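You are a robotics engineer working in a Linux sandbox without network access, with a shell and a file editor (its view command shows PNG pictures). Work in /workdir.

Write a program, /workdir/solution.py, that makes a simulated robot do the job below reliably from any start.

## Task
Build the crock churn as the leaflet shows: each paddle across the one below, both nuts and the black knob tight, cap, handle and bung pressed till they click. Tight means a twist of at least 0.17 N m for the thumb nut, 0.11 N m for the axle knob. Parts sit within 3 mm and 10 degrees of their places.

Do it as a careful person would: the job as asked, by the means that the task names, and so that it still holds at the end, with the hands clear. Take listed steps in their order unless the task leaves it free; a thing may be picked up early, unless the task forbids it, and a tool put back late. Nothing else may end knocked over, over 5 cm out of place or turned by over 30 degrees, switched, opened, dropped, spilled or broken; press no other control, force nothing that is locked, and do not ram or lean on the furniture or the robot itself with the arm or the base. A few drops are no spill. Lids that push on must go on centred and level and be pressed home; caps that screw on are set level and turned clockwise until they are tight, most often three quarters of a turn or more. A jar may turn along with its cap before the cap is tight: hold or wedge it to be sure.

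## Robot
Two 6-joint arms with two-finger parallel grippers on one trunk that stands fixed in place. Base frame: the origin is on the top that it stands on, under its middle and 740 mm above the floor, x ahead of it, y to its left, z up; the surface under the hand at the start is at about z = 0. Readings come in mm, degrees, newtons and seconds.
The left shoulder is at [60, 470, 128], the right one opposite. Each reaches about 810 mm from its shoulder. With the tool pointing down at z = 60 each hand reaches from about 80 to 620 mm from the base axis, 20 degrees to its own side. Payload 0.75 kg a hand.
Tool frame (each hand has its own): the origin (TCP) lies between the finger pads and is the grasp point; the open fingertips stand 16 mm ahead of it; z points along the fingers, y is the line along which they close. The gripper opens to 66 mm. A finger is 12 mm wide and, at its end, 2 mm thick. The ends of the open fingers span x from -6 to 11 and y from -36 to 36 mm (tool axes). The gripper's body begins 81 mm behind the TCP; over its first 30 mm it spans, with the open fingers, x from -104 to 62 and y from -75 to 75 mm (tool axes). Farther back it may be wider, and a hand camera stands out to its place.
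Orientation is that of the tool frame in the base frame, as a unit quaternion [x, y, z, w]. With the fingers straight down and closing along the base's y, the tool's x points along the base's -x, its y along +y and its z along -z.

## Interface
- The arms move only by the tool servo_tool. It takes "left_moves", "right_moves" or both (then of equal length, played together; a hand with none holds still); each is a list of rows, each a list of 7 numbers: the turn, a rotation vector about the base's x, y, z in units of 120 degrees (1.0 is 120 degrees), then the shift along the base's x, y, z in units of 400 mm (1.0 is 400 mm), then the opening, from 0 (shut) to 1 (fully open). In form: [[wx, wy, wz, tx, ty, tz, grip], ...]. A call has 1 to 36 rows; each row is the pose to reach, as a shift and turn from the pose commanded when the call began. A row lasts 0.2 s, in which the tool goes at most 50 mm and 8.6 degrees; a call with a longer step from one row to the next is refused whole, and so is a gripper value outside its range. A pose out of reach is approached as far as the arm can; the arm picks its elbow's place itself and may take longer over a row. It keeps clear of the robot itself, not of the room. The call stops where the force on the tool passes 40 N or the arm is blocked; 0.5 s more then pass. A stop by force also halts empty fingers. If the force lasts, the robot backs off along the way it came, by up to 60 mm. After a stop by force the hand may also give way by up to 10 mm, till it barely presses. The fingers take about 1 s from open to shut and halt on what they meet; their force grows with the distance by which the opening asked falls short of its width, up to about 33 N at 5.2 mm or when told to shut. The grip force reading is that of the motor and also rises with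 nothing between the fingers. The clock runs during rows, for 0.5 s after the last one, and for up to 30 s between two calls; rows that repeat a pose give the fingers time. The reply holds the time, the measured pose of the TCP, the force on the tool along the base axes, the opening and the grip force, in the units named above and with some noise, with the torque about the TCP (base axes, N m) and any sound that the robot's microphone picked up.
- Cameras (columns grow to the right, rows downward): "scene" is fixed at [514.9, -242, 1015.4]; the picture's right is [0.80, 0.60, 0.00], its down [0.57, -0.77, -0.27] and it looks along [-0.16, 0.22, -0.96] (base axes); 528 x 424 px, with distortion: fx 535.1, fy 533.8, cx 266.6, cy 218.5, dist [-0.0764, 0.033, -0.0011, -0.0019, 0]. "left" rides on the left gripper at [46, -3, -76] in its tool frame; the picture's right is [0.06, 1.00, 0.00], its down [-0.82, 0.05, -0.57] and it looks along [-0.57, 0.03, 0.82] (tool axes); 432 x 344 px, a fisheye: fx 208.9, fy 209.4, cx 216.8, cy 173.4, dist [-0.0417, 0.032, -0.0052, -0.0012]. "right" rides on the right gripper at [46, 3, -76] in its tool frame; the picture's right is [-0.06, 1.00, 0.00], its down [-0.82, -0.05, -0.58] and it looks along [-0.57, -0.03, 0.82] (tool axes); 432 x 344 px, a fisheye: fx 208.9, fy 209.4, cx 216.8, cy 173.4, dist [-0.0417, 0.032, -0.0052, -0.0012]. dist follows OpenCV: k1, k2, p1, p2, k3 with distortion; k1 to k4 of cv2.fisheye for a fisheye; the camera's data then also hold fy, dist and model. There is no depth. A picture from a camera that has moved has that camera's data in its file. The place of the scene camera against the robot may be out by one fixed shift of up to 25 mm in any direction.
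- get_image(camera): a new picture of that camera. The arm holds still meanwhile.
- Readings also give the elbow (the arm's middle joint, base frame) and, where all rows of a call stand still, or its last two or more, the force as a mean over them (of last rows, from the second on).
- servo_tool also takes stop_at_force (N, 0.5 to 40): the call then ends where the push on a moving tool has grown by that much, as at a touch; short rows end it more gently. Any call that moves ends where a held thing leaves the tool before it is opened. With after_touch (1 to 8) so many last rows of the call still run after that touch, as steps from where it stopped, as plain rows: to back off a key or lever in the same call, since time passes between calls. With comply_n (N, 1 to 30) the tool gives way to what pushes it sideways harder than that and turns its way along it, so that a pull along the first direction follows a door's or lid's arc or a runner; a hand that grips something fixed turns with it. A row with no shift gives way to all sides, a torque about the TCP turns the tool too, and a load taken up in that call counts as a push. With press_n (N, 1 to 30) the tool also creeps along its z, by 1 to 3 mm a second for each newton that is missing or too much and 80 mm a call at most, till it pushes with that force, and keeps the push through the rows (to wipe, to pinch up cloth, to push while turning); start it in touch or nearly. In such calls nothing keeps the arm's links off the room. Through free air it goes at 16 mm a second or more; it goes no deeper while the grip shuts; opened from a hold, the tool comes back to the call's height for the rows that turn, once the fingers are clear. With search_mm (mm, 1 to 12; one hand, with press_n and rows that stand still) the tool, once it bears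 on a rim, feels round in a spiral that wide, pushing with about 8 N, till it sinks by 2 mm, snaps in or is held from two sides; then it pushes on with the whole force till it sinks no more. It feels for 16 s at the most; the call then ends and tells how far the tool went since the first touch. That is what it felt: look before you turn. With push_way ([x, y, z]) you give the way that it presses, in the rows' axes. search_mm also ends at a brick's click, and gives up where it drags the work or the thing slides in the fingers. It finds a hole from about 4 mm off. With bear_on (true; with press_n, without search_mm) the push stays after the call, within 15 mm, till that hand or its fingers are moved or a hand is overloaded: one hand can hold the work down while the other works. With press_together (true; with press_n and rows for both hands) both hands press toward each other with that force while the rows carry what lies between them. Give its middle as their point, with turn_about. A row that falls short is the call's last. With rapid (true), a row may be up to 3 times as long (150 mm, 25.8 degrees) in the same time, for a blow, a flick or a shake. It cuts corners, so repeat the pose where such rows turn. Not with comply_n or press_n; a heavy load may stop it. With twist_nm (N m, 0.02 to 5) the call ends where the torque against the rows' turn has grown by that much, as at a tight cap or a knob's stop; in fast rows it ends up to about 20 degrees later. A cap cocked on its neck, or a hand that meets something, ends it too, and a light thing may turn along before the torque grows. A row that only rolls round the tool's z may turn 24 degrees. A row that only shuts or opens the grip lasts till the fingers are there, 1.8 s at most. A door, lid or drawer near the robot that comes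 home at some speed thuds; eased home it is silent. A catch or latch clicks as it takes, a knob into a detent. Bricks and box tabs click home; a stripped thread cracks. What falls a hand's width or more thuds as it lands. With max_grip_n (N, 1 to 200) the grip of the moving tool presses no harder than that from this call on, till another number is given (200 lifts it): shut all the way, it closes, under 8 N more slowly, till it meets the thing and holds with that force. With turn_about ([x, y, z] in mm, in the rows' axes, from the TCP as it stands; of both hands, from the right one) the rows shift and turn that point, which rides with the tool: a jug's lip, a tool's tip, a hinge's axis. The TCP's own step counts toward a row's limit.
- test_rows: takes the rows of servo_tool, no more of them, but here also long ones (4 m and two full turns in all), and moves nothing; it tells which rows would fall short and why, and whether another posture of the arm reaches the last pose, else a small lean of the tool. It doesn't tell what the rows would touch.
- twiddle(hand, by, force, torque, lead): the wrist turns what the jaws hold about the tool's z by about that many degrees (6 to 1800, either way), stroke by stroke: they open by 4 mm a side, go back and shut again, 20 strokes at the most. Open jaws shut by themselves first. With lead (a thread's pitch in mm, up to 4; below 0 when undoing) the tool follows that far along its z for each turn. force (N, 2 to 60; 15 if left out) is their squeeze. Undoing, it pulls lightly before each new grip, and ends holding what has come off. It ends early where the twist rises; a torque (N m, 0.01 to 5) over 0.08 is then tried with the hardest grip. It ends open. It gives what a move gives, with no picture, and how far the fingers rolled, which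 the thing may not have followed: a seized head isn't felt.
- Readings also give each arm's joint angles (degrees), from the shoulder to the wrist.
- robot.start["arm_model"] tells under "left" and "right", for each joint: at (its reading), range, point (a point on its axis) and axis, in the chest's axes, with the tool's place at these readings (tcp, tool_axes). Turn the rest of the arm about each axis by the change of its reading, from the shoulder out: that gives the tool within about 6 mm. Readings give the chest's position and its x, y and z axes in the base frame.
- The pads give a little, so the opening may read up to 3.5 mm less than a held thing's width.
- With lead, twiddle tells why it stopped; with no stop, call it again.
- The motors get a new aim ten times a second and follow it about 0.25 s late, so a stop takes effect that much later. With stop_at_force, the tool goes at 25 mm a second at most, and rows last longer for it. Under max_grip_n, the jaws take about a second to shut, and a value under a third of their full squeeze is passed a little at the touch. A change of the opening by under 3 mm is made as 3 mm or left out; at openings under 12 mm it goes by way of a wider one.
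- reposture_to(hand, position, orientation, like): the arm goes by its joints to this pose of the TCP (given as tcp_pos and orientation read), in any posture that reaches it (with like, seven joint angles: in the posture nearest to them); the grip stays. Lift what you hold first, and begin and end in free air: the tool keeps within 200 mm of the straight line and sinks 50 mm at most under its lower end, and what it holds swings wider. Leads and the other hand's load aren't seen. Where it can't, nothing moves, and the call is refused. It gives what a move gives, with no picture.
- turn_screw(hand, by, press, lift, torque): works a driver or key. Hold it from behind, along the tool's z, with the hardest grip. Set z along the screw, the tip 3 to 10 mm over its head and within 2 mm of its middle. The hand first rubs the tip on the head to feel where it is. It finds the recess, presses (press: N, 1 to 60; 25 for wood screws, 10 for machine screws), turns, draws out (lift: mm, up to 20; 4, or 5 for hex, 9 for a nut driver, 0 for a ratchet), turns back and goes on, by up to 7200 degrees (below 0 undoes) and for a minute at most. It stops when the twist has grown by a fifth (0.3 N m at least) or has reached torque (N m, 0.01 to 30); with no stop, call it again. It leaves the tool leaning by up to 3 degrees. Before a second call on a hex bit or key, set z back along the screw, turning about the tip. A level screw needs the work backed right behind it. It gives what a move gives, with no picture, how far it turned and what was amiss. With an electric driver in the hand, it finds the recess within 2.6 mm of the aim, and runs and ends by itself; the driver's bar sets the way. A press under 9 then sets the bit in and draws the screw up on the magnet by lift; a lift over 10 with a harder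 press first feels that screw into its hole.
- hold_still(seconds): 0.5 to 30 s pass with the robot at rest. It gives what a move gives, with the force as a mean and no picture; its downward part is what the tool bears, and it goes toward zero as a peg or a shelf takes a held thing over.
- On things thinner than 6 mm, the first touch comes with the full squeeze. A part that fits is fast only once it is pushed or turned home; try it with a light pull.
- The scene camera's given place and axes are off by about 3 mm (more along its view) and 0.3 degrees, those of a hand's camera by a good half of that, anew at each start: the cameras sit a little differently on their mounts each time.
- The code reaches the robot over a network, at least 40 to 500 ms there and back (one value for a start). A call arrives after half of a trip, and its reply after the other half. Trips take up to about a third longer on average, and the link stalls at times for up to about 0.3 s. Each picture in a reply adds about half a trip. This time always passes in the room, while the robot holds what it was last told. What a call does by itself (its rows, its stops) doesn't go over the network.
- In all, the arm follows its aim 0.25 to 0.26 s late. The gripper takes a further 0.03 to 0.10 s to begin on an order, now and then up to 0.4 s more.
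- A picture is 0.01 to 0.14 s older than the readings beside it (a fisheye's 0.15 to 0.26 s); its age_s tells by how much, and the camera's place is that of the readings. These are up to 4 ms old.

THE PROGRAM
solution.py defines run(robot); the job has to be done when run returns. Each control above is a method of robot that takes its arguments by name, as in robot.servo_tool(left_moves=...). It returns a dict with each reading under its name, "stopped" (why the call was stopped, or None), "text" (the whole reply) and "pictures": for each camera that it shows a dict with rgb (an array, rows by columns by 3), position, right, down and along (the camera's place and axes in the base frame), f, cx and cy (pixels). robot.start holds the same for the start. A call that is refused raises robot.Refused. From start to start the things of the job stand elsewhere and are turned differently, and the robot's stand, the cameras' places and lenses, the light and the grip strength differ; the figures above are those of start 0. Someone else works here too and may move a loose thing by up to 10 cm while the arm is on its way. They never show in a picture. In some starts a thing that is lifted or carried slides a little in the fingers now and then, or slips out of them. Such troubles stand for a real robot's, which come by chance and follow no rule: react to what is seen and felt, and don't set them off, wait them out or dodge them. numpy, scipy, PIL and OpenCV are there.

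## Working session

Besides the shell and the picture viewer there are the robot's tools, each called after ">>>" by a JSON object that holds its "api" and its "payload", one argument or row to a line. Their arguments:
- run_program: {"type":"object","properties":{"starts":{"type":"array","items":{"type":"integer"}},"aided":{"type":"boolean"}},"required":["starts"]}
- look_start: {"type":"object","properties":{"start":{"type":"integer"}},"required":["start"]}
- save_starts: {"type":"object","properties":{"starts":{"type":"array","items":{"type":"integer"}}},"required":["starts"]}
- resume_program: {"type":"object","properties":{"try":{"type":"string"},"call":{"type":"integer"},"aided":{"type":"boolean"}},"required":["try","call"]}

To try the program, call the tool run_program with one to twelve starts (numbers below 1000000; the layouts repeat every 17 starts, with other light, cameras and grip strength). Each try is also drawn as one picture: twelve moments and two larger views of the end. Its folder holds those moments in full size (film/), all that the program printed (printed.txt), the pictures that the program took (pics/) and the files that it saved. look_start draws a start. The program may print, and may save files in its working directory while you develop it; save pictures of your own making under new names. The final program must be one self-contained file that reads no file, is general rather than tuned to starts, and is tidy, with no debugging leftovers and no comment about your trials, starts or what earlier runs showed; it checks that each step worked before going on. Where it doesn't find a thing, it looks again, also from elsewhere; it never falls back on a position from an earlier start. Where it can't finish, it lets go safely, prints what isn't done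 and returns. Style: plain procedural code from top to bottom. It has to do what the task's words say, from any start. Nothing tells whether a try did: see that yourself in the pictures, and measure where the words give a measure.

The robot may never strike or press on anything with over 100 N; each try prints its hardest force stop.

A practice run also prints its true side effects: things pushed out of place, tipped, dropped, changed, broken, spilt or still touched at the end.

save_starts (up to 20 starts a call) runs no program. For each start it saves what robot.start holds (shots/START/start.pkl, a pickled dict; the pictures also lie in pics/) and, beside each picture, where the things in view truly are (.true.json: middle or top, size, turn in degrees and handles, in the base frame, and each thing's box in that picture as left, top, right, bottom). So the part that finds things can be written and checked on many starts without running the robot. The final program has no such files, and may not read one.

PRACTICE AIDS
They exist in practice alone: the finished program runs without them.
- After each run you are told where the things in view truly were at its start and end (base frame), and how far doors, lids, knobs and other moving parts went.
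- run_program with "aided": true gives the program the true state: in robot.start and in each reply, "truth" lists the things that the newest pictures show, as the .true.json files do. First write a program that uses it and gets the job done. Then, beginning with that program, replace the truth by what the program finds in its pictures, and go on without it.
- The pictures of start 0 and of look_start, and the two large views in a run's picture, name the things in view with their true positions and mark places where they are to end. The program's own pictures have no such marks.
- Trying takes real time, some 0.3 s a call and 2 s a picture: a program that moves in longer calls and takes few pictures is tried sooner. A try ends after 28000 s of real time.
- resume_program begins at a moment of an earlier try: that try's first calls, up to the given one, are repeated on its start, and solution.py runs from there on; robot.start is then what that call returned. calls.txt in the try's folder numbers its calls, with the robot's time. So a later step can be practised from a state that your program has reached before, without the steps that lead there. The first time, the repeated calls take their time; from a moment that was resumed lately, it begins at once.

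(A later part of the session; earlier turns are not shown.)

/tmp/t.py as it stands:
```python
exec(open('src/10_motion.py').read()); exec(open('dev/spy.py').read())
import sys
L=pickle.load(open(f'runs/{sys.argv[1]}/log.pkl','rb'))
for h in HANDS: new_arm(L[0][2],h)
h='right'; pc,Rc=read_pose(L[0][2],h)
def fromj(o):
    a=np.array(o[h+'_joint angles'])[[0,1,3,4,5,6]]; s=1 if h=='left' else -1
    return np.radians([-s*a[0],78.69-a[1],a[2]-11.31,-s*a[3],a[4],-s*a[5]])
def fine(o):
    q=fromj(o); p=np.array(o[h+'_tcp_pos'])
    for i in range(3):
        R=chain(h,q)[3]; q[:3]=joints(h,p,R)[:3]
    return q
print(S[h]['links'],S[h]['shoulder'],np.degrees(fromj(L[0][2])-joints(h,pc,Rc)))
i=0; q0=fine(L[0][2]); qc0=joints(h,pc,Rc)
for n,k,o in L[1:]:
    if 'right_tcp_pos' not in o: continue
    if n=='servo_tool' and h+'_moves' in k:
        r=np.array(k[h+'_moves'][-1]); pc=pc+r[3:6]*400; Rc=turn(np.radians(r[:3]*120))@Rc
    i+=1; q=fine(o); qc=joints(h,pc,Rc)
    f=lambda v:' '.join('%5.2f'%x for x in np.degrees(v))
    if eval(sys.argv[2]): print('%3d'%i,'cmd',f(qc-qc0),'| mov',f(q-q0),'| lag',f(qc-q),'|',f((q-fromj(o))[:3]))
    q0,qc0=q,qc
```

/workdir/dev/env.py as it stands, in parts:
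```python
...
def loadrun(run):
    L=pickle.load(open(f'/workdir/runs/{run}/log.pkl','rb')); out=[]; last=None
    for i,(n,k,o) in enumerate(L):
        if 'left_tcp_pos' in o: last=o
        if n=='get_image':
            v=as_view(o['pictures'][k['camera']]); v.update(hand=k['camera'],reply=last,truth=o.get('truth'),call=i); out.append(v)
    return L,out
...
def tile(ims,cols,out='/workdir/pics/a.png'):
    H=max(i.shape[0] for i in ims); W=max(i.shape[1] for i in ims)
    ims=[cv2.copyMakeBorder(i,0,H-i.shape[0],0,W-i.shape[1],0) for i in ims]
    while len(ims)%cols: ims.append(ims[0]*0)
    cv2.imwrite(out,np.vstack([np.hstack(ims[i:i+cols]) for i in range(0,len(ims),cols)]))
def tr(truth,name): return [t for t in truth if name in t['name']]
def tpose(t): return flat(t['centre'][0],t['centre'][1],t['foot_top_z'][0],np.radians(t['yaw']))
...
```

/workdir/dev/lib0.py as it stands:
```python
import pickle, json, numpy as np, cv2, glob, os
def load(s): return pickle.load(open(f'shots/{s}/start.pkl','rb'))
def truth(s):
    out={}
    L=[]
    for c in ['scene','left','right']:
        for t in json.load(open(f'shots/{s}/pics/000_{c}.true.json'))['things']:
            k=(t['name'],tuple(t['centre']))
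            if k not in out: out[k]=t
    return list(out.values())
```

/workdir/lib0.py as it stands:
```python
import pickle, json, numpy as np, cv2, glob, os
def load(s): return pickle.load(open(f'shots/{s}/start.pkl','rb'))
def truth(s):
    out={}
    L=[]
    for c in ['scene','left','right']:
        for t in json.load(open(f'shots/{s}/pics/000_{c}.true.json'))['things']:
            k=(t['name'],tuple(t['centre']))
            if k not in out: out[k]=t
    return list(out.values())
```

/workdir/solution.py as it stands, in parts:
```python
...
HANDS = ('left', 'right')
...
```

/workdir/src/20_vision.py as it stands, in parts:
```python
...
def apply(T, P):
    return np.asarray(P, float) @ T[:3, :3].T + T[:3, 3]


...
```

```bash
cd /workdir && cat src/40_world.py src/50_plan.py; cat dev/env.py dev/spy.py
```

```text
# ---------------------------------------------------------------- where arms, cameras and things truly are
# One Kalman filter holds, for each arm, 6 joint offsets, 3 sags and 6 errors of its camera's mount; then 6 errors
# of the scene camera; then the crock's x, y and yaw, and the height of the board.

SLOT = dict(left=0, right=15, scene=30)
LOOSE = np.array([4, 4, .3, .003, .003, .12])          # how far a lying thing may be from where it was last seen
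FIXED = np.array([.1, .1, .15, .002, .002, .002])
GOOD = .42                                             # share of its edges that a thing must show


def start_filter(start):
    arm = np.r_[np.radians([.6, .9, .7, 2.5, 2, 3, .9, .7, .7]), .5, .5, .7, np.radians([.2, .2, .2])]
    S['x'] = np.zeros(40)
    S['x'][39] = 10
    S['cov'] = np.diag(np.r_[arm, arm, 14, 14, 14, .006, .006, .006, 50, 50, .3, 1.5] ** 2)
    for hand in HANDS:
        pic = start['pictures'][hand]
        given = inv(pose(*read_pose(start, hand))) @ camera_pose(pic)
        T, _, score = fit(as_view(pic), FINGERS, inv(given), np.array([1.5, 1.5, 2, .002, .002, .002]), reaches=(8, 6, 4, 3, 2, 1.5))
        S[hand].update(given=given, mount=inv(T) if score > .6 else given, last_look=S[hand]['q'])


def flex(hand, q, x=None):
    """True joint angles less the read ones."""
    x = (S['x'] if x is None else x)[SLOT[hand]:]
    a, b, c = np.cos([q[1], q[2] - q[1], q[2] - q[1] + q[4]])
    return x[:6] + np.array([0, -x[6] * (.6 * a + .35 * b + .08 * c), x[7] * (.8 * b + .2 * c), 0, x[8] * c, 0])


def tool(hand, q=None, x=None):
    q = S[hand]['q'] if q is None else q
    return pose(*chain(hand, q + flex(hand, q, x))[2:])


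def reading_for(hand, T):
    """The joint readings at which the tool truly is at T."""
    q = joints(hand, T[:3, 3], T[:3, :3])
    return q - flex(hand, q - flex(hand, q))


def camera(view, x=None):
    x, name = S['x'] if x is None else x, view['name']
    if name == 'scene':
        return nudged(camera_pose(view), x[30:36])
    return tool(name, view['q'], x) @ nudged(S[name]['mount'], x[SLOT[name] + 9:SLOT[name] + 15])


def base(x=None):
    x = S['x'] if x is None else x
    return flat(x[36], x[37], x[39], x[38])


def look(name, pic=None):
    view = as_view(pic or S['robot'].get_image(camera=name)['pictures'][name])
    view['name'] = name
    if name != 'scene':
        arm, i = S[name], SLOT[name] + np.arange(6)
        read = camera_pose(view) @ inv(arm['given'])
        view['q'] = joints(name, read[:3, 3], read[:3, :3])
        hide_fingers(view, arm['mount'], arm['gap'] + 1.5 * bool(arm['held']))
        S['cov'][i, i] += (.002 * min(np.abs(view['q'] - arm['last_look'])[:5].max(), .5) * np.array([.5, .5, .7, 1, 1, 1])) ** 2
        arm['last_look'] = view['q']
    return view


def where(thing, x=None):
    """A thing's pose: in a hand, on the churn, or lying on the board."""
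    if thing['state'] == 'held':
        return tool(thing['hand'], x=x) @ thing['pose']
    if thing['state'] == 'built':
        return base(x) @ thing['pose']
    return flat(z=(S['x'] if x is None else x)[39]) @ thing['pose']


def hiders(view, but):
    C = inv(camera(view))
    return [(t['shape'], C @ where(t)) for t in S['things'] if t is not but and t['state'] in ('held', 'built')]


def measure(view, thing, spread, guess=None, learn=True, shape=None, **how):
    """Fit a thing where it is expected, within spread, and let the filter learn from it. Gives its pose and a score."""
    x, P = S['x'], S['cov']
    T0 = inv(camera(view)) @ where(thing)
    J = np.column_stack([apart(T0, inv(camera(view, x + e)) @ where(thing, x + e)) / 1e-5 for e in np.eye(40) * 1e-5])
    cov = J @ P @ J.T + np.diag(np.square(spread))
    T, told, score = fit(view, shape or thing['shape'], T0 if guess is None else inv(camera(view)) @ guess, cov,
                         hiders(view, thing), prior=T0, **how)
    if learn and score > GOOD:
        gain = P @ J.T @ inv(cov)
        S['x'] = x + gain @ apart(T0, T)
        P = P - gain @ (cov - inv(told + inv(cov))) @ gain.T
        S['cov'] = (P + P.T) / 2
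    return camera(view) @ T, score


def yaws_near(shape, yaw, span):
    """The turns worth trying for a shape, within span degrees of yaw."""
    span = min(span, shape['period'] / 2)
    return yaw + np.radians(np.linspace(-span, span, 2 * int(span / min(170 / shape['size'], 12)) + 1))


def see_landmark(view, radius=0):
    """Measure the crock, or the plate once it covers it."""
    mark = S['landmark']
    guesses = [None]
    if radius:
        W = where(mark)
        guesses = [T for _, T in search(view, camera(view), mark['shape'], W, radius, yaws_near(mark['shape'], yaw_of(W), 8), 2)]
        guesses = sorted(guesses + [None], key=lambda T: -measure(view, mark, FIXED, T, learn=False)[1])
    return measure(view, mark, FIXED, guesses[0])[1]


def see_lying(view, thing, radius, span):
    """Find a lying thing again within radius and span (degrees) of where it was; true if it was found."""
    W, shape, was = where(thing), thing['shape'], thing['pose']
    tries = []
    for _, T in search(view, camera(view), shape, W, radius, yaws_near(shape, yaw_of(W), span)):
        thing['pose'] = flat(T[0, 3], T[1, 3], was[2, 3], yaw_of(T))
        tries.append((measure(view, thing, LOOSE, learn=False)[1], thing['pose']))
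    score, thing['pose'] = max(tries + [(0, was)], key=lambda t: t[0])
    if score < GOOD:
        thing['pose'] = was
        return False
    T, score = measure(view, thing, LOOSE)
    thing['pose'] = flat(T[0, 3], T[1, 3], was[2, 3], yaw_of(T))
    thing['score'] = score
    return True


def see_held(view, thing, spread):
    """Measure how a thing sits in the fingers. spread is given along the tool's axes."""
    arm, G = S[thing['hand']], thing['pose']
    eye = inv(tool(thing['hand'], view['q'])) @ camera(view)
    pinch = G[:3, :3].T @ (PINCH - G[:3, 3])
    A = np.kron(np.eye(2), G[:3, :3].T)
    A[:3, 3:] = np.cross(pinch, G[:3, :3]).T
    T, _, score = fit(view, thing['shape'], inv(eye) @ G, A @ np.diag(np.square(spread)) @ A.T, reaches=(6, 4, 3, 2, 1.5, 1.2))
    if score > GOOD:
        thing['pose'] = eye @ T
    return score


# ---------------------------------------------------------------- planning and moving

PINCH = np.array([1., 0, 10])                          # where the pads meet a thing, in the tool's axes


def hand_points(gap):
    """Points on the outside of fingers, gripper and camera, in the tool's axes."""
    cuts = [(16, -2, 9, 2.5), (4, -6, 11, 8), (-8, -11, 13, 13), (-20, -15, 16, 18), (-34, -21, 27, 36), (-55, -29, 27, 42)]
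    pts = [(x, s * (gap / 2 + y), z) for z, x0, x1, w in cuts for x in (x0, (x0 + x1) / 2, x1) for y in (1, w) for s in (-1, 1)]
    pts += [(x, y, -81) for x in np.linspace(-104, 62, 9) for y in np.linspace(-1, 1, 7) * (75 if abs(x) < 30 else 42)]
    return np.array(pts + [(x, y, z) for x, z in ((40, -66), (64, -72)) for y in (-22, 0, 22)])


def bulk(shape):
    return shape.get('bulk') or shape['solids'] + shape.get('unseen', [])


def distance(solids, P):
    """How far each of the points P is from the solids."""
    out = []
    for s in solids:
        d = P[:, :2] - s['at']
        if 'r' in s:
            r = np.hypot(*d.T)
            side = np.maximum(r - s['r'], s['bore'] - r if s['bore'] else -99)
        else:
            e = np.abs(d) - s['half']
            side = np.hypot(*np.maximum(e, 0).T) + np.minimum(e.max(1), 0)
        over = P[:, 2] - s['z'][1]
        out.append(np.hypot(np.maximum(side, 0), np.maximum(over, 0)) + np.minimum(np.maximum(side, over), 0))
    return np.min(out, 0)


def obstacles(*but):
    return [(bulk(t['shape']), inv(where(t))) for t in S['things']
            if t['state'] in ('lying', 'built', 'fixed') and not any(t is b for b in but)]


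def room(P, world):
    """The least distance from the points P to the obstacles."""
    return min(distance(solids, apply(U, P)).min() for solids, U in world)


def body_points(thing):
    pts = []
    for s in bulk(thing['shape']):
        edge = ring(s['r'], s['z'][0], *s['at']) if 'r' in s else frame(*s['half'], s['z'][0], *s['at'])
        pts.append(edge[::4, :3])
    return np.vstack(pts)


def arm_room(hand, q):
    """How far the links stay from the leaflet; below zero also where a joint would be near its end."""
    ends = np.degrees([q[1] - .2, q[2] - .2, q[4] - .2, 2.18 - q[4], 1.9 - abs(q[3]), 2.95 - abs(q[5])]).min()
    if ends < 0:
        return ends
    elbow, wrist = chain(hand, q)[:2]
    shoulder, tilt = S[hand]['shoulder'], q[1] + .197
    knee = shoulder + 300 * np.array([np.cos(tilt) * np.cos(q[0]), np.cos(tilt) * np.sin(q[0]), np.sin(tilt)])
    P = np.vstack([np.linspace(shoulder, knee, 31)[10:], np.linspace(elbow - 12 * UP, wrist - 12 * UP, 12)])
    return distance(bulk(SHAPES['leaflet']), apply(inv(where(S['leaflet'])), P)).min() - 28


def can_reach(hand, T):
    q = joints(hand, T[:3, 3], T[:3, :3])
    return arm_room(hand, q) > 0


def raised(T, dz):
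    return flat(z=dz) @ T


def grasp(shape, jaws, lean):
    """A thing's pose in the tool's axes, with the jaws closing along jaws and the fingers leaning about that line."""
    drop = (16 - PINCH[2]) * np.cos(lean) + (8.5 - PINCH[0]) * abs(np.sin(lean))
    R = about(2, jaws - np.pi / 2) @ about(1, np.pi - lean)
    return inv(pose(np.r_[shape.get('at', (0, 0)), shape['floor'] + 2 + drop] - R @ PINCH, R))


def go(hand, T, step=40, **how):
    return follow(hand, line(hand, S[hand]['q'], reading_for(hand, T), step), **how)


def lifted_clear(hand, T, height, points):
    """T raised till all the points are over the height; leaned and drawn in as far as the arm needs for that."""
    toward = np.r_[(T[:3, 3] - S[hand]['shoulder'])[:2], 0]
    toward /= norm(toward)
    for lean in np.radians([0, 6, 12, 18, 24, 30]):
        U = pose(T[:3, 3], turn(lean * np.cross(toward, UP)) @ T[:3, :3])
        U = raised(U, max(0, height - apply(U, points)[:, 2].min()))
        if can_reach(hand, U):
            break
    return U


def travel(hand, T, grip=None):
    """Take the hand to T over everything that stands in between."""
    arm, world = S[hand], obstacles()
    points = hand_points(arm['gap'] if grip is None else max(arm['gap'], 66 * grip))
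    if arm['held']:
        points = np.vstack([points, apply(arm['held']['pose'], body_points(arm['held']))])
    now = tool(hand)
    need = min(18, room(apply(now, points), world) - 2, room(apply(T, points), world) - 2)
    for height in range(0, 260, 20):
        q0, q1 = [reading_for(hand, lifted_clear(hand, U, height, points)) for U in (now, T)]
        across = arc(hand, q0, q1, 40)
        P = np.vstack([apply(tool(hand, q), points) for q in across])
        if room(P, world) > max(need, min(18, height / 6)) and P[:, 2].min() > min(S['x'][39] + 15, apply(T, points)[:, 2].min() - 1):
            break
    end = reading_for(hand, T)
    path = across if np.abs(q0 - arm['q']).max() < .01 else line(hand, arm['q'], q0, 30) + across
    if np.abs(end - q1).max() > .01:
        path = path + line(hand, q1, end, 25)
    if arm.get('lost'):
        if np.abs(q0 - arm['q']).max() > .01:
            follow(hand, line(hand, arm['q'], q0, 30))
        reposture(hand, arm['q'])
        return travel(hand, T, grip)
    if fell_short(follow(hand, path, grip=grip)):
        raise Trouble('the %s arm was stopped on its way' % hand)


def settle(hand, T, point, within=.4, tries=5):
    """Bring a point of the tool over where it is with the tool at T. The last millimetres are left to the wrist."""
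    arm, goal = S[hand], apply(T, point)
    for _ in range(tries):
        q = arm['q']
        miss = goal - apply(tool(hand), point)
        askew = np.degrees(norm(apart(tool(hand), T)[3:]))
        if norm(miss[:2]) < within and abs(miss[2]) < 1.5 and askew < 1.2:
            break
        if norm(miss[:2]) > 2.5 or abs(miss[2]) > 1.5 or askew > 1.2:
            go(hand, T, 10)
            continue
        J = np.column_stack([(apply(tool(hand, q + e), point) - apply(tool(hand), point))[:2] / 1e-4 for e in np.eye(6)[3:5] * 1e-4])
        d = np.r_[0, 0, 0, np.linalg.solve(J.T @ J + 400 * np.eye(2), J.T @ miss[:2]), 0]
        d[np.abs(d) < within / 400] = 0
        back = q + d - np.sign(d) * np.maximum(np.abs(d), .009)
        follow(hand, [back, back, (back + q + d) / 2, q + d])
    return norm((goal - apply(tool(hand), point))[:2])


def set_jaws(hand, gap, **how):
    send(hand, [S[hand]['aim']], [min(gap / 66, 1.)], **how)


def park(hand):
    side = 1 if hand == 'left' else -1
    T = pose(S[hand]['shoulder'] * (1, 1, 0) + (310, 25 * side, 240), about(1, np.pi))
    if norm(tool(hand)[:3, 3] - T[:3, 3]) > 30:
        travel(hand, T)


class Trouble(Exception):
    pass
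import pickle,glob,sys,json,time
for _f in sorted(glob.glob('/workdir/src/*.py')): exec(compile(open(_f).read(),_f,'exec'))
np.set_printoptions(suppress=True,precision=2,linewidth=200)
def loadrun(run):
    L=pickle.load(open(f'/workdir/runs/{run}/log.pkl','rb')); out=[]; last=None
    for i,(n,k,o) in enumerate(L):
        if 'left_tcp_pos' in o: last=o
        if n=='get_image':
            v=as_view(o['pictures'][k['camera']]); v.update(hand=k['camera'],reply=last,truth=o.get('truth'),call=i); out.append(v)
    return L,out
def zoom(rgb,box,sc):
    x0,y0,x1,y1=box
    return cv2.resize(rgb[y0:y1,x0:x1],None,fx=sc,fy=sc,interpolation=cv2.INTER_CUBIC)[...,::-1].copy()
def overlay(v,items,size=440,half=None,label=''):
    uvs=[seen_edges(v,it[0],it[1],it[2] if len(it)>2 else ())[1] for it in items]; uv=np.vstack(uvs)
    if len(uv)==0: uv=np.array([[216.,172]])
    c=(uv.min(0)+uv.max(0))/2; H,W=v['rgb'].shape[:2]; h=int(half or min(np.ptp(uv,axis=0).max()/2+10,H/2))
    x0=int(np.clip(c[0]-h,0,W-2*h)); y0=int(np.clip(c[1]-h,0,H-2*h)); sc=size/(2*h)
    im=zoom(v['rgb'],(x0,y0,x0+2*h,y0+2*h),sc)
    for u,col in zip(uvs,[(0,255,0),(255,0,255),(255,255,0),(0,0,255)]*9):
        for a,b in u: cv2.circle(im,(int(round((a-x0+.5)*sc-.5)),int(round((b-y0+.5)*sc-.5))),1,col,-1)
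    cv2.putText(im,label,(3,14),0,.5,(0,255,255),1)
    return im
def tile(ims,cols,out='/workdir/pics/a.png'):
    H=max(i.shape[0] for i in ims); W=max(i.shape[1] for i in ims)
    ims=[cv2.copyMakeBorder(i,0,H-i.shape[0],0,W-i.shape[1],0) for i in ims]
    while len(ims)%cols: ims.append(ims[0]*0)
    cv2.imwrite(out,np.vstack([np.hstack(ims[i:i+cols]) for i in range(0,len(ims),cols)]))
def tr(truth,name): return [t for t in truth if name in t['name']]
def tpose(t): return flat(t['centre'][0],t['centre'][1],t['foot_top_z'][0],np.radians(t['yaw']))
def bundle(make,par,free,items,reaches=(2.5,2,1.5,1.2,1.2),verbose=True):
    """items: [view,T,spread,prior]; fits dims and poses"""
    global shaded
    par=dict(par); par0=dict(par); real=shaded
    for reach in reaches:
        A=np.eye(len(free))*.3; b=np.array([par0[k]-par[k] for k in free])*.3; keep=[]
        for it in items:
            v,T,spread,prior=it
            eye=inv(T)[:3,3]; rec=[]
            def sh(s,P,e): rec.append(real(s,P,e)); return rec[-1]
            shaded=sh; E=outline(make(par),eye); shaded=lambda s,P,e: rec[0]
            uv=pixels(v,apply(T,E[:,:3])); al=pixels(v,apply(T,E[:,:3]+.1*E[:,3:]))-uv; n=al[:,::-1]*(1,-1)/(np.linalg.norm(al,axis=1)[:,None]+1e-12)
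            Jp=np.column_stack([((pixels(v,apply(T,outline(make({**par,k:par[k]+1e-6}),eye)[:,:3]))-uv)*n).sum(1)/1e-6 for k in free])
            shaded=real
            J=np.column_stack([((pixels(v,apply(nudged(T,d),E[:,:3]))-uv)*n).sum(1)/1e-3 for d in np.eye(6)*1e-3])
            ok=sample(v['clear'],uv,cv2.INTER_NEAREST)>0
            off,st=nearest_edges(v,uv,n,reach); w=ok*np.clip((st-5)/25,0,1)/(1+(off/(.3*reach))**2)/.25
            K=np.diag(1/np.square(spread)); H=J.T@(J*w[:,None])+K; g=J.T@(w*off)+K@apart(T,prior); X=J.T@(Jp*w[:,None])
            A+=Jp.T@(Jp*w[:,None])-X.T@np.linalg.solve(H,X); b+=Jp.T@(w*off)-X.T@np.linalg.solve(H,g); keep.append((H,g,X))
        d=np.linalg.solve(A,b)
        for k,x in zip(free,d): par[k]+=x
        for it,(H,g,X) in zip(items,keep): it[1]=nudged(it[1],np.linalg.solve(H,g-X@d))
    if verbose: print(' '.join('%s=%.2f(%.2f)'%(k,par[k],s) for k,s in zip(free,np.sqrt(np.diag(inv(A))))))
    return par
import pickle, os, time
LOG=[]
class Spy:
    def __init__(s, r):
        s.r=r; s.start=r.start; s.Refused=r.Refused
        LOG.append(('start',{},r.start))
    def __getattr__(s, n):
        f=getattr(s.r,n)
        def g(**k):
            o=f(**k); LOG.append((n,k,o)); return o
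        return g
def dump():
    pickle.dump(LOG,open('log.pkl','wb'))
np.set_printoptions(suppress=True,precision=2,linewidth=200)
```

View /workdir/start0/pics/000_scene.png

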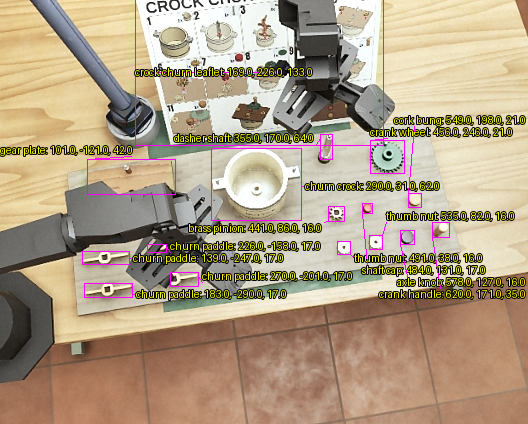

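```bash
cd /workdir && ls pics runs/007_start0 runs/007_start0/* | head -120; cat dev/shapes.py; cat shots/1/pics/*scene*.true.json | head -c 3500; cat dev/t.py; cat dev/e6.py
```

```text
runs/007_start0/calls.txt
runs/007_start0/film.png
runs/007_start0/log.pkl
runs/007_start0/printed.txt
runs/007_start0/solution.py

pics:
a.png
b.png
m0.png
m1.png

runs/007_start0:
calls.txt
film
film.png
log.pkl
pics
printed.txt
solution.py

runs/007_start0/film:
00_0s.png
01_9s.png
02_24s.png
03_38s.png
04_50s.png
05_61s.png
06_75s.png
07_88s.png
08_99s.png
09_110s.png
10_123s.png
11_137s.png

runs/007_start0/pics:
000_left.json
000_left.png
000_right.json
000_right.png
000_scene.json
000_scene.png
002_scene.json
002_scene.png
004_left.json
004_left.png
007_left.json
007_left.png
009_left.json
009_left.png
012_left.json
012_left.png
016_left.json
016_left.png
018_left.json
018_left.png
021_left.json
021_left.png
025_left.json
025_left.png
027_left.json
027_left.png
029_left.json
029_left.png
032_left.json
032_left.png
035_left.json
035_left.png
037_left.json
037_left.png
039_right.json
039_right.png
042_right.json
042_right.png
044_right.json
044_right.png
046_right.json
046_right.png
049_right.json
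049_right.png
051_right.json
051_right.png
055_right.json
055_right.png
057_right.json
057_right.png
059_right.json
059_right.png
062_right.json
062_right.png
066_right.json
066_right.png
068_right.json
068_right.png
071_right.json
071_right.png
073_right.json
073_right.png
077_left.json
077_left.png
079_left.json
079_left.png
082_left.json
082_left.png
085_left.json
085_left.png
087_left.json
087_left.png
090_left.json
090_left.png
092_left.json
092_left.png
094_left.json
094_left.png
097_left.json
097_left.png
099_left.json
099_left.png
101_left.json
101_left.png
DIMS=dict(
 crock=dict(rz=80,lx=79.5,lw=9.8,sr=2.45,st=100.3,sx=70,ro=58,ri=49.7,bo=10.8,bi=4.05,bz=17.6),
 plate=dict(w=83,d=59,t=10,rc=7.5,hx=70,rh=3.4,by=-37.1,bz=22,bo=13,bi=9.1,ay=45,ar=5,az=32,tr=2.6,tz=41),
 paddle=dict(r=12,h=13,q=5.4,l=44,w=3,bz=12.5),
 shaft=dict(cr=9,c0=13,c1=16,q=5,qz=98,pr=2.9,pz=108),
 pinion=dict(r=9.7,h=12,q=5.4),
 wheel=dict(r=29.7,h=8,hr=11,hz=22,br=5.5,py=23,pr=2.7,pz=20),
 nut=dict(r=12.5,h=12,b=3.1), cap=dict(r=9,h=14), knob=dict(r=12.5,h=12),
 handle=dict(r=8,hr=9.5,h0=40,h1=46.5), bung=dict(r=12,h0=11,h=20,pr=8.5))
def mk(name,p):
    if name=='crock':
        z=p['rz']; lug=lambda s:[stroke((s*p['lx'],-p['lw'],z),(s*p['lx'],p['lw'],z))]+[stroke((s*60,j*p['lw'],z),(s*p['lx'],j*p['lw'],z)) for j in (-1,1)]
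        return dict(solids=[rod(p['sr'],z,p['st'],p['sx']),rod(p['sr'],z,p['st'],-p['sx'])],unseen=[rod(57.3,0,z-.5,bore=50.5),block(10,9.3,z-8,z-.5,69),block(10,9.3,z-8,z-.5,-69)],
          marks=[ring(p['ro'],z),ring(p['ri'],z),ring(p['bo'],p['bz']),ring(p['bi'],p['bz'])]+lug(1)+lug(-1),face=80,size=80,turn=180)
    if name=='plate':
        t=p['t']
        return dict(solids=[block(p['w'],p['d'],0,t),rod(p['bo'],t,p['bz'],0,p['by'],p['bi']),rod(p['ar'],t,p['az'],0,p['ay']),rod(p['tr'],p['az'],p['tz'],0,p['ay'])],
          marks=[ring(p['rc'],t),ring(p['rh'],t,p['hx']),ring(p['rh'],t,-p['hx'])],face=10,size=100,turn=360)
    if name=='paddle':
        return dict(solids=[rod(p['r'],0,p['h'])]+[block((p['l']-11)/2,p['w'],0,p['bz'],s*(p['l']+11)/2) for s in (-1,1)],marks=[frame(p['q'],p['q'],p['h'])],face=13,size=44,turn=180)
    if name=='shaft':
        return dict(solids=[block(p['q'],p['q'],p['c1'],p['qz']),rod(p['pr'],p['qz'],p['pz']),rod(p['cr'],p['c0'],p['c1'])],face=55,size=9,turn=90)
    if name=='pinion': return dict(solids=[],marks=[ring(p['r'],p['h']),frame(p['q'],p['q'],p['h'])],face=12,size=15,turn=90)
    if name=='wheel':
        return dict(solids=[rod(p['hr'],p['h'],p['hz'],bore=p['br']),rod(p['pr'],p['h'],p['pz'],0,p['py'])],marks=[ring(p['r'],p['h'])],face=8,size=35,turn=360)
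    if name=='nut': return dict(solids=[rod(p['r'],0,p['h'])],marks=[ring(p['b'],p['h'])],face=12,size=12.5,turn=0)
    if name in('cap','knob'): return dict(solids=[rod(p['r'],0,p['h'])],face=p['h'],size=p['r'],turn=0)
    if name=='handle': return dict(solids=[rod(p['r'],0,p['h0']),rod(p['hr'],p['h0'],p['h1'])],face=25,size=9.5,turn=0)
    if name=='bung': return dict(solids=[rod(p['pr'],0,p['h0']),rod(p['r'],p['h0'],p['h'])],face=20,size=12,turn=0)
NAMES={'churn crock':'crock','gear plate':'plate','churn paddle':'paddle','dasher shaft':'shaft','brass pinion':'pinion','crank wheel':'wheel','thumb nut':'nut','shaft cap':'cap','axle knob':'knob','crank handle':'handle','cork bung':'bung'}
FING=dict(solids=[],marks=[stroke(c[i],c[i+1]) for c in [finger_lines(66,s) for s in (-1,1)] for i in (0,2,3)])
def loads(q):
    a,b,c=np.cos([q[1],q[2]-q[1],q[2]-q[1]+q[4]])
    return np.array([-(.6*a+.35*b+.08*c),.8*b+.2*c,c])
def campred(h,q,mount,x):
    dq=x[:6].copy(); dq[[1,2,4]]+=x[6:9]*loads(q)
    return pose(*chain(h,q+dq)[2:])@nudged(mount,x[9:15])
{"time_s": 0.0, "things": [{"name": "churn crock", "centre": [322.0, -60.0, 62.0], "size": [162.0, 116.0, 104.0], "yaw": 135.0, "tilt": 0, "foot_top_z": [10.0, 114.0], "box": [224, 164, 289, 218]}, {"name": "dasher shaft", "centre": [184.0, 7.0, 64.0], "size": [18.0, 18.0, 108.0], "yaw": 135.0, "tilt": 0, "foot_top_z": [10.0, 118.0]}, {"name": "churn paddle", "centre": [598.0, -216.0, 17.0], "size": [88.0, 24.0, 13.0], "yaw": 135.0, "tilt": 0, "foot_top_z": [10.0, 23.0], "box": [123, 228, 157, 238]}, {"name": "churn paddle", "centre": [509.0, -127.0, 17.0], "size": [88.0, 24.0, 13.0], "yaw": 135.0, "tilt": 0, "foot_top_z": [10.0, 23.0], "box": [171, 225, 206, 236]}, {"name": "churn paddle", "centre": [641.0, -172.0, 17.0], "size":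 [88.0, 24.0, 13.0], "yaw": 135.0, "tilt": 0, "foot_top_z": [10.0, 23.0], "box": [121, 251, 156, 261]}, {"name": "churn paddle", "centre": [553.0, -83.0, 17.0], "size": [88.0, 24.0, 13.0], "yaw": 135.0, "tilt": 0, "foot_top_z": [10.0, 23.0], "box": [171, 248, 206, 259]}, {"name": "gear plate", "centre": [470.0, -251.0, 42.0], "size": [166.0, 118.0, 41.0], "yaw": 135.0, "tilt": 0, "foot_top_z": [22.0, 63.0], "box": [133, 167, 197, 213]}, {"name": "brass pinion", "centre": [269.0, 92.0, 16.0], "size": [28.0, 30.0, 12.0], "yaw": 135.0, "tilt": 0, "foot_top_z": [10.0, 22.0], "box": [308, 213, 320, 225]}, {"name": "crank wheel", "centre": [110.0, 110.0, 21.0], "size": [70.0, 69.0, 22.0], "yaw": 135.0, "tilt": 0, "foot_top_z": [10.0, 32.0], "box": [344, 177, 370, 195]}, {"name": "thumb nut", "centre": [318.0, 141.0, 16.0], "size": [25.0, 25.0, 12.0], "yaw": 135.0, "tilt": 0, "foot_top_z": [10.0, 22.0], "box": [311, 239, 321, 249]}, {"name": "thumb nut", "centre": [274.0, 185.0, 16.0], "size": [25.0, 25.0, 12.0], "yaw": 135.0, "tilt": 0, "foot_top_z": [10.0, 22.0], "box": [336, 238, 346, 248]}, {"name": "shaft cap", "centre": [225.0, 136.0, 17.0], "size": [18.0, 18.0, 14.0], "yaw": 135.0, "tilt": 0, "foot_top_z": [10.0, 24.0]}, {"name": "axle knob", "centre": [230.0, 230.0, 16.0], "size": [25.0, 25.0, 12.0], "yaw": 135.0, "tilt": 0, "foot_top_z": [10.0, 22.0], "box": [360, 237, 371, 247]}, {"name": "crank handle", "centre": [187.0, 272.0, 35.0], "size": [19.0, 19.0, 50.0], "yaw": 135.0, "tilt": 0, "foot_top_z": [10.0, 60.0], "box": [385, 232, 395, 245]}, {"name": "cork bung", "centre": [159.0, 202.0, 21.0], "size": [24.0, 24.0, 21.0], "yaw": 135.0, "tilt": 0, "foot_top_z": [10.0, 31.0], "box": [369, 210, 379, 220]}, {"name": "crock churn leaflet", "centre": [162.0, -227.0, 133.0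], "size": [420.0, 193.0, 265.0], "yaw": 136.0, "tilt": 0, "foot_top_z": [0.0, 265.0], "box": [160, 43, 334, 160]}]}exec(open('dev/env.py').read())
import lib0
ims=[]
for s in (0,1,2,14):
    st=lib0.load(s); v=as_view(st['pictures']['scene']); t=tr(lib0.truth(s),'leaflet')[0]; T=inv(camera_pose(v))@tpose(t)
    hy=t['size'][1]/2
    ims.append(overlay(v,[(dict(solids=[],marks=[stroke((-210,-hy,0),(210,-hy,0)),stroke((-210,hy,265),(210,hy,265)),stroke((-210,-hy,0),(-210,hy,265)),stroke((210,-hy,0),(210,hy,265))]),T)],480,half=170))
tile(ims,4)
np.set_printoptions(suppress=True,precision=2,linewidth=200)
def run(robot):
    robot=Spy(robot); S['robot']=robot
    for h in HANDS: new_arm(robot.start,h)
    def sync(h,p):
        R=upright(h,p); t=time.time()
        r=note(robot.reposture_to(hand=h,position=list(map(float,p)),orientation=Rotation.from_matrix(R).as_quat().tolist()))
        S[h]['aim']=joints(h,p,R); print('sync',h,r['time_s'],r['stopped'],np.degrees(S[h]['aim']-S[h]['q']),[l for l in r['text'].split('\n') if not l.startswith(('left_','right_','time_s','chest'))],time.time()-t)
    sync('left',np.array([380.,470,250])); sync('right',np.array([380.,-470,250]))
    h='right'
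    def st(tag):
        r=S['reply']; print(tag,r['time_s'],np.degrees(S[h]['aim']-S[h]['q']),r[h+'_tcp_pos'],r[h+'_wrist_force'])
    def raw(p,step=40,rest=2):
        a=spaced(h,line(h,S[h]['aim'],joints(h,p,upright(h,p)),step)); send(h,a+a[-1:]*rest)
    for s in (.5,2,8):
        t=time.time(); note(robot.hold_still(seconds=s)); st('hold %.1f real %.1f'%(s,time.time()-t))
    p=np.array([545.,-470,200]); raw(p); st('out')
    p[2]=160; raw(p,10); st('down')
    for s in (.5,.5,1,2,4,8,16):
        t=time.time(); note(robot.hold_still(seconds=s)); st('hold %.1f real %.1f'%(s,time.time()-t))
    for i in range(10):
        p[2]-=2; raw(p,2); st('step')
    for i in range(4):
        p[2]-=5; raw(p,1); st('slow')
    for i in range(3):
        p[2]-=10; raw(p,10); st('fast')
    for i in range(6):
        p[2]+=10; raw(p,5); st('up')
    for j in (3,4):
        for d in [.1]*8+[-.1]*10:
            a=S[h]['aim'].copy(); a[j]+=np.radians(d); send(h,[a,a]); st('j%d'%j)
    sync(h,p+[0,0,50]); raw(p,10); st('down'); raw(p+[0,0,40],10); st('up')
    dump()
```

```bash
cd /workdir && cat dev/mont.py; cat > dev/t.py <<'E'
exec(open('dev/env.py').read())
L,V=loadrun('007_start0')
print(len(V))
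ims=[]
for i,v in enumerate(V):
    im=v['rgb'][...,::-1].copy(); cv2.putText(im,'%d %s'%(i,v['hand']),(3,14),0,.5,(0,255,255),1); ims.append(cv2.resize(im,(324,258),interpolation=cv2.INTER_AREA))
tile(ims[:30],6)
E
python dev/t.py
```

```text
import sys,cv2,numpy as np,glob
def mont(files,out,cols=3,sc=1.2,rot=False,crop=None):
    ims=[]
    for f in files:
        im=cv2.imread(f)
        if crop: im=im[crop[1]:crop[3],crop[0]:crop[2]]
        im=cv2.resize(im,None,fx=sc,fy=sc,interpolation=cv2.INTER_CUBIC)
        if rot: im=im[::-1,::-1].copy()
        cv2.putText(im,f.split('/')[-1][:-4],(3,14),0,.5,(0,255,255),1); ims.append(im)
    H=max(i.shape[0] for i in ims); W=max(i.shape[1] for i in ims)
    ims=[cv2.copyMakeBorder(i,0,H-i.shape[0],0,W-i.shape[1],0) for i in ims]
    while len(ims)%cols: ims.append(ims[0]*0)
    cv2.imwrite(out,np.vstack([np.hstack(ims[i:i+cols]) for i in range(0,len(ims),cols)]))
44
```

View /workdir/pics/a.png

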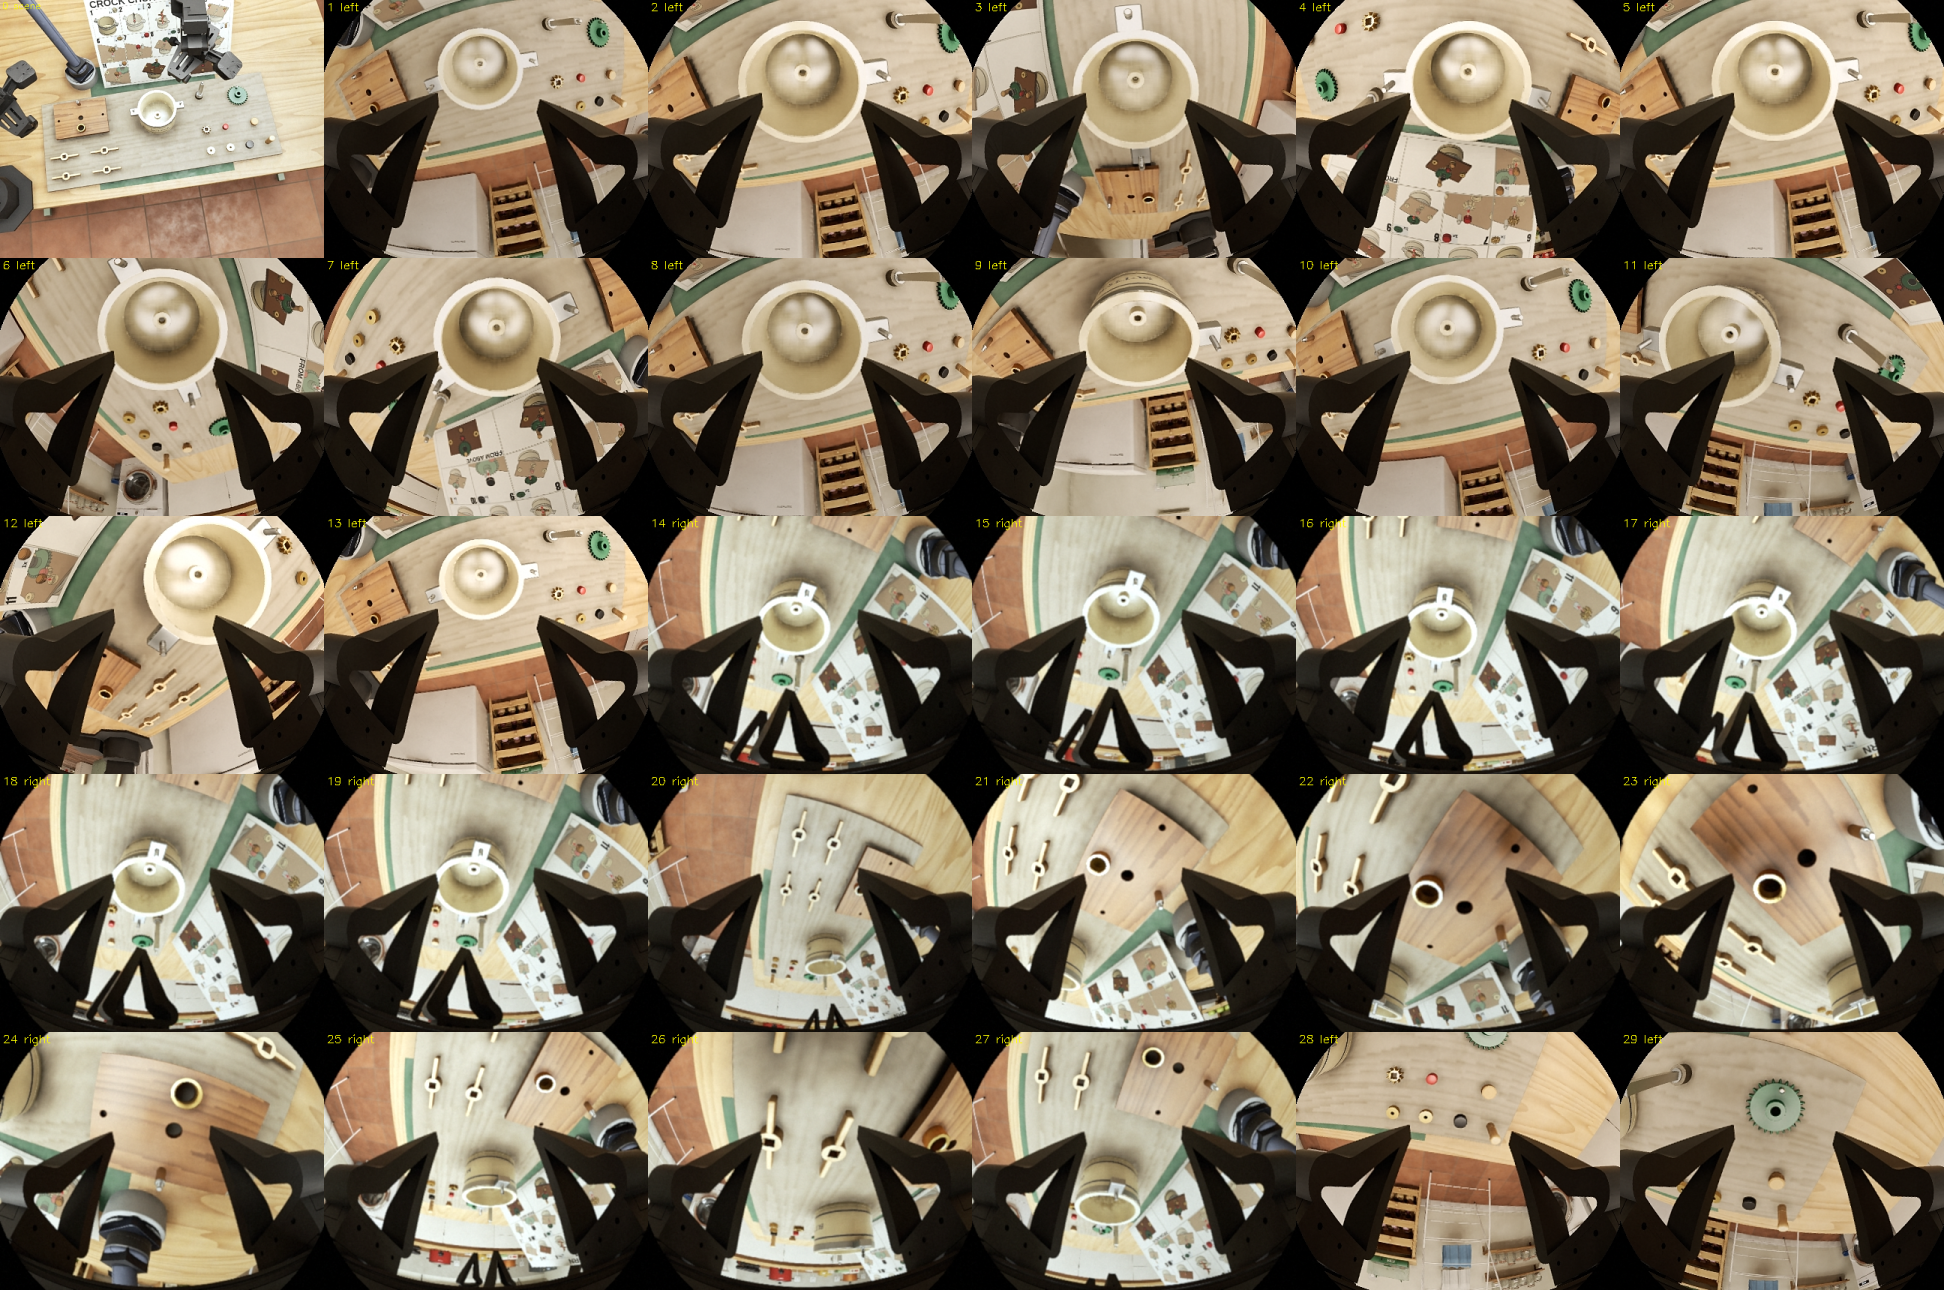

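```bash
cd /workdir && cat > dev/t.py <<'E'
exec(open('dev/env.py').read())
import lib0
for s in range(17):
    if s==10: continue
    st=lib0.load(s); T=lib0.truth(s)
    c=tr(T,'churn crock')[0]; B=inv(tpose(c))
    sh=[np.array(st['arm_model'][h]['point'][1])+st['chest position'] for h in HANDS]
    print(s,c['centre'][:2],c['yaw'],'L',apply(B,sh[0])[:2].round(),'R',apply(B,sh[1])[:2].round(),'lf',apply(B,tr(T,'leaflet')[0]['centre'])[:2].round(),tr(T,'leaflet')[0]['yaw'], 'cam',np.round(st['pictures']['scene']['position']), [(t['name'][-5:],*map(int,apply(B,t['centre'])[:2].round())) for t in T if t['name'] in('gear plate','crank handle','dasher shaft')], len(T))
E
python dev/t.py
```

```text
0 [290.0, 31.0] 46.0 L [156. 470.] R [-520. -183.] lf [ 56. 222.] 45.0 cam [ 515. -242. 1015.] [('shaft', 145, 50), ('plate', -241, 30), ('andle', 330, -140)] 16
1 [322.0, -60.0] 135.0 L [ 560. -190.] R [-105.  475.] lf [ -5. 231.] 136.0 cam [ 756.  337. 1300.] [('shaft', 145, 50), ('plate', -240, 30), ('andle', 330, -139)] 16
2 [319.0, -62.0] 134.0 L [ 562. -183.] R [-114.  470.] lf [-22. 225.] 135.0 cam [ 534.  366. 1341.] [('shaft', 145, 51), ('plate', -240, 29), ('andle', 330, -139)] 16
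3 [314.0, -57.0] 134.0 L [ 556. -184.] R [-121.  469.] lf [-12. 221.] 135.0 cam [ 372.  502. 1300.] [('shaft', 145, 51), ('plate', -240, 28), ('andle', 331, -138)] 16
4 [322.0, -60.0] 135.0 L [ 560. -190.] R [-105.  475.] lf [-18. 234.] 131.0 cam [ 695.  297. 1322.] [('shaft', 145, 50), ('plate', -240, 30), ('andle', 330, -139)] 16
5 [322.0, -60.0] 135.0 L [ 560. -189.] R [-105.  475.] lf [  0. 225.] 135.0 cam [ 712.  242. 1339.] [('shaft', 145, 50), ('plate', -240, 30), ('andle', 330, -139)] 16
6 [322.0, -60.0] 135.0 L [ 560. -190.] R [-105.  475.] lf [ -5. 233.] 133.0 cam [ 704.  375. 1301.] [('shaft', 145, 50), ('plate', -240, 30), ('andle', 330, -139)] 16
7 [320.0, -62.0] 135.0 L [ 560. -192.] R [-105.  472.] lf [  0. 222.] 135.0 cam [ 649.  326. 1335.] [('shaft', 145, 52), ('plate', -240, 28), ('andle', 331, -137)] 16
8 [322.0, -60.0] 135.0 L [ 560. -189.] R [-105.  475.] lf [-27. 225.] 135.0 cam [699.  54. 996.] [('shaft', 145, 50), ('plate', -240, 30), ('andle', 330, -139)] 16
9 [315.0, -64.0] 135.0 L [ 558. -197.] R [-107.  467.] lf [ -2. 217.] 135.0 cam [ 568.  201. 1015.] [('shaft', 146, 49), ('plate', -240, 30), ('andle', 330, -141)] 16
11 [324.0, -59.0] 134.0 L [ 564. -178.] R [-112.  475.] lf [-20. 234.] 138.0 cam [ 491.  385. 1333.] [('shaft', 145, 51), ('plate', -241, 30), ('andle', 330, -139)] 16
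12 [322.0, -60.0] 135.0 L [ 560. -190.] R [-105.  475.] lf [  0. 225.] 135.0 cam [682. 192. 986.] [('shaft', 145, 50), ('plate', -240, 30), ('andle', 330, -139)] 16
13 [323.0, -58.0] 136.0 L [ 556. -197.] R [-97. 479.] lf [ -9. 230.] 133.0 cam [ 472.  208. 1021.] [('shaft', 145, 50), ('plate', -240, 30), ('andle', 330, -140)] 16
14 [322.0, -60.0] 135.0 L [ 560. -190.] R [-105.  475.] lf [  0. 225.] 135.0 cam [ 632.   18. 1017.] [('shaft', 145, 50), ('plate', -240, 30), ('andle', 330, -139)] 16
15 [322.0, -60.0] 135.0 L [ 560. -190.] R [-105.  475.] lf [  0. 225.] 135.0 cam [1057.  -87.  738.] [('shaft', 145, 50), ('plate', -240, 30), ('andle', 330, -139)] 16
16 [322.0, -60.0] 135.0 L [ 560. -190.] R [-105.  475.] lf [-16. 233.] 135.0 cam [990. -33. 811.] [('shaft', 145, 50), ('plate', -240, 30), ('andle', 330, -139)] 16
```

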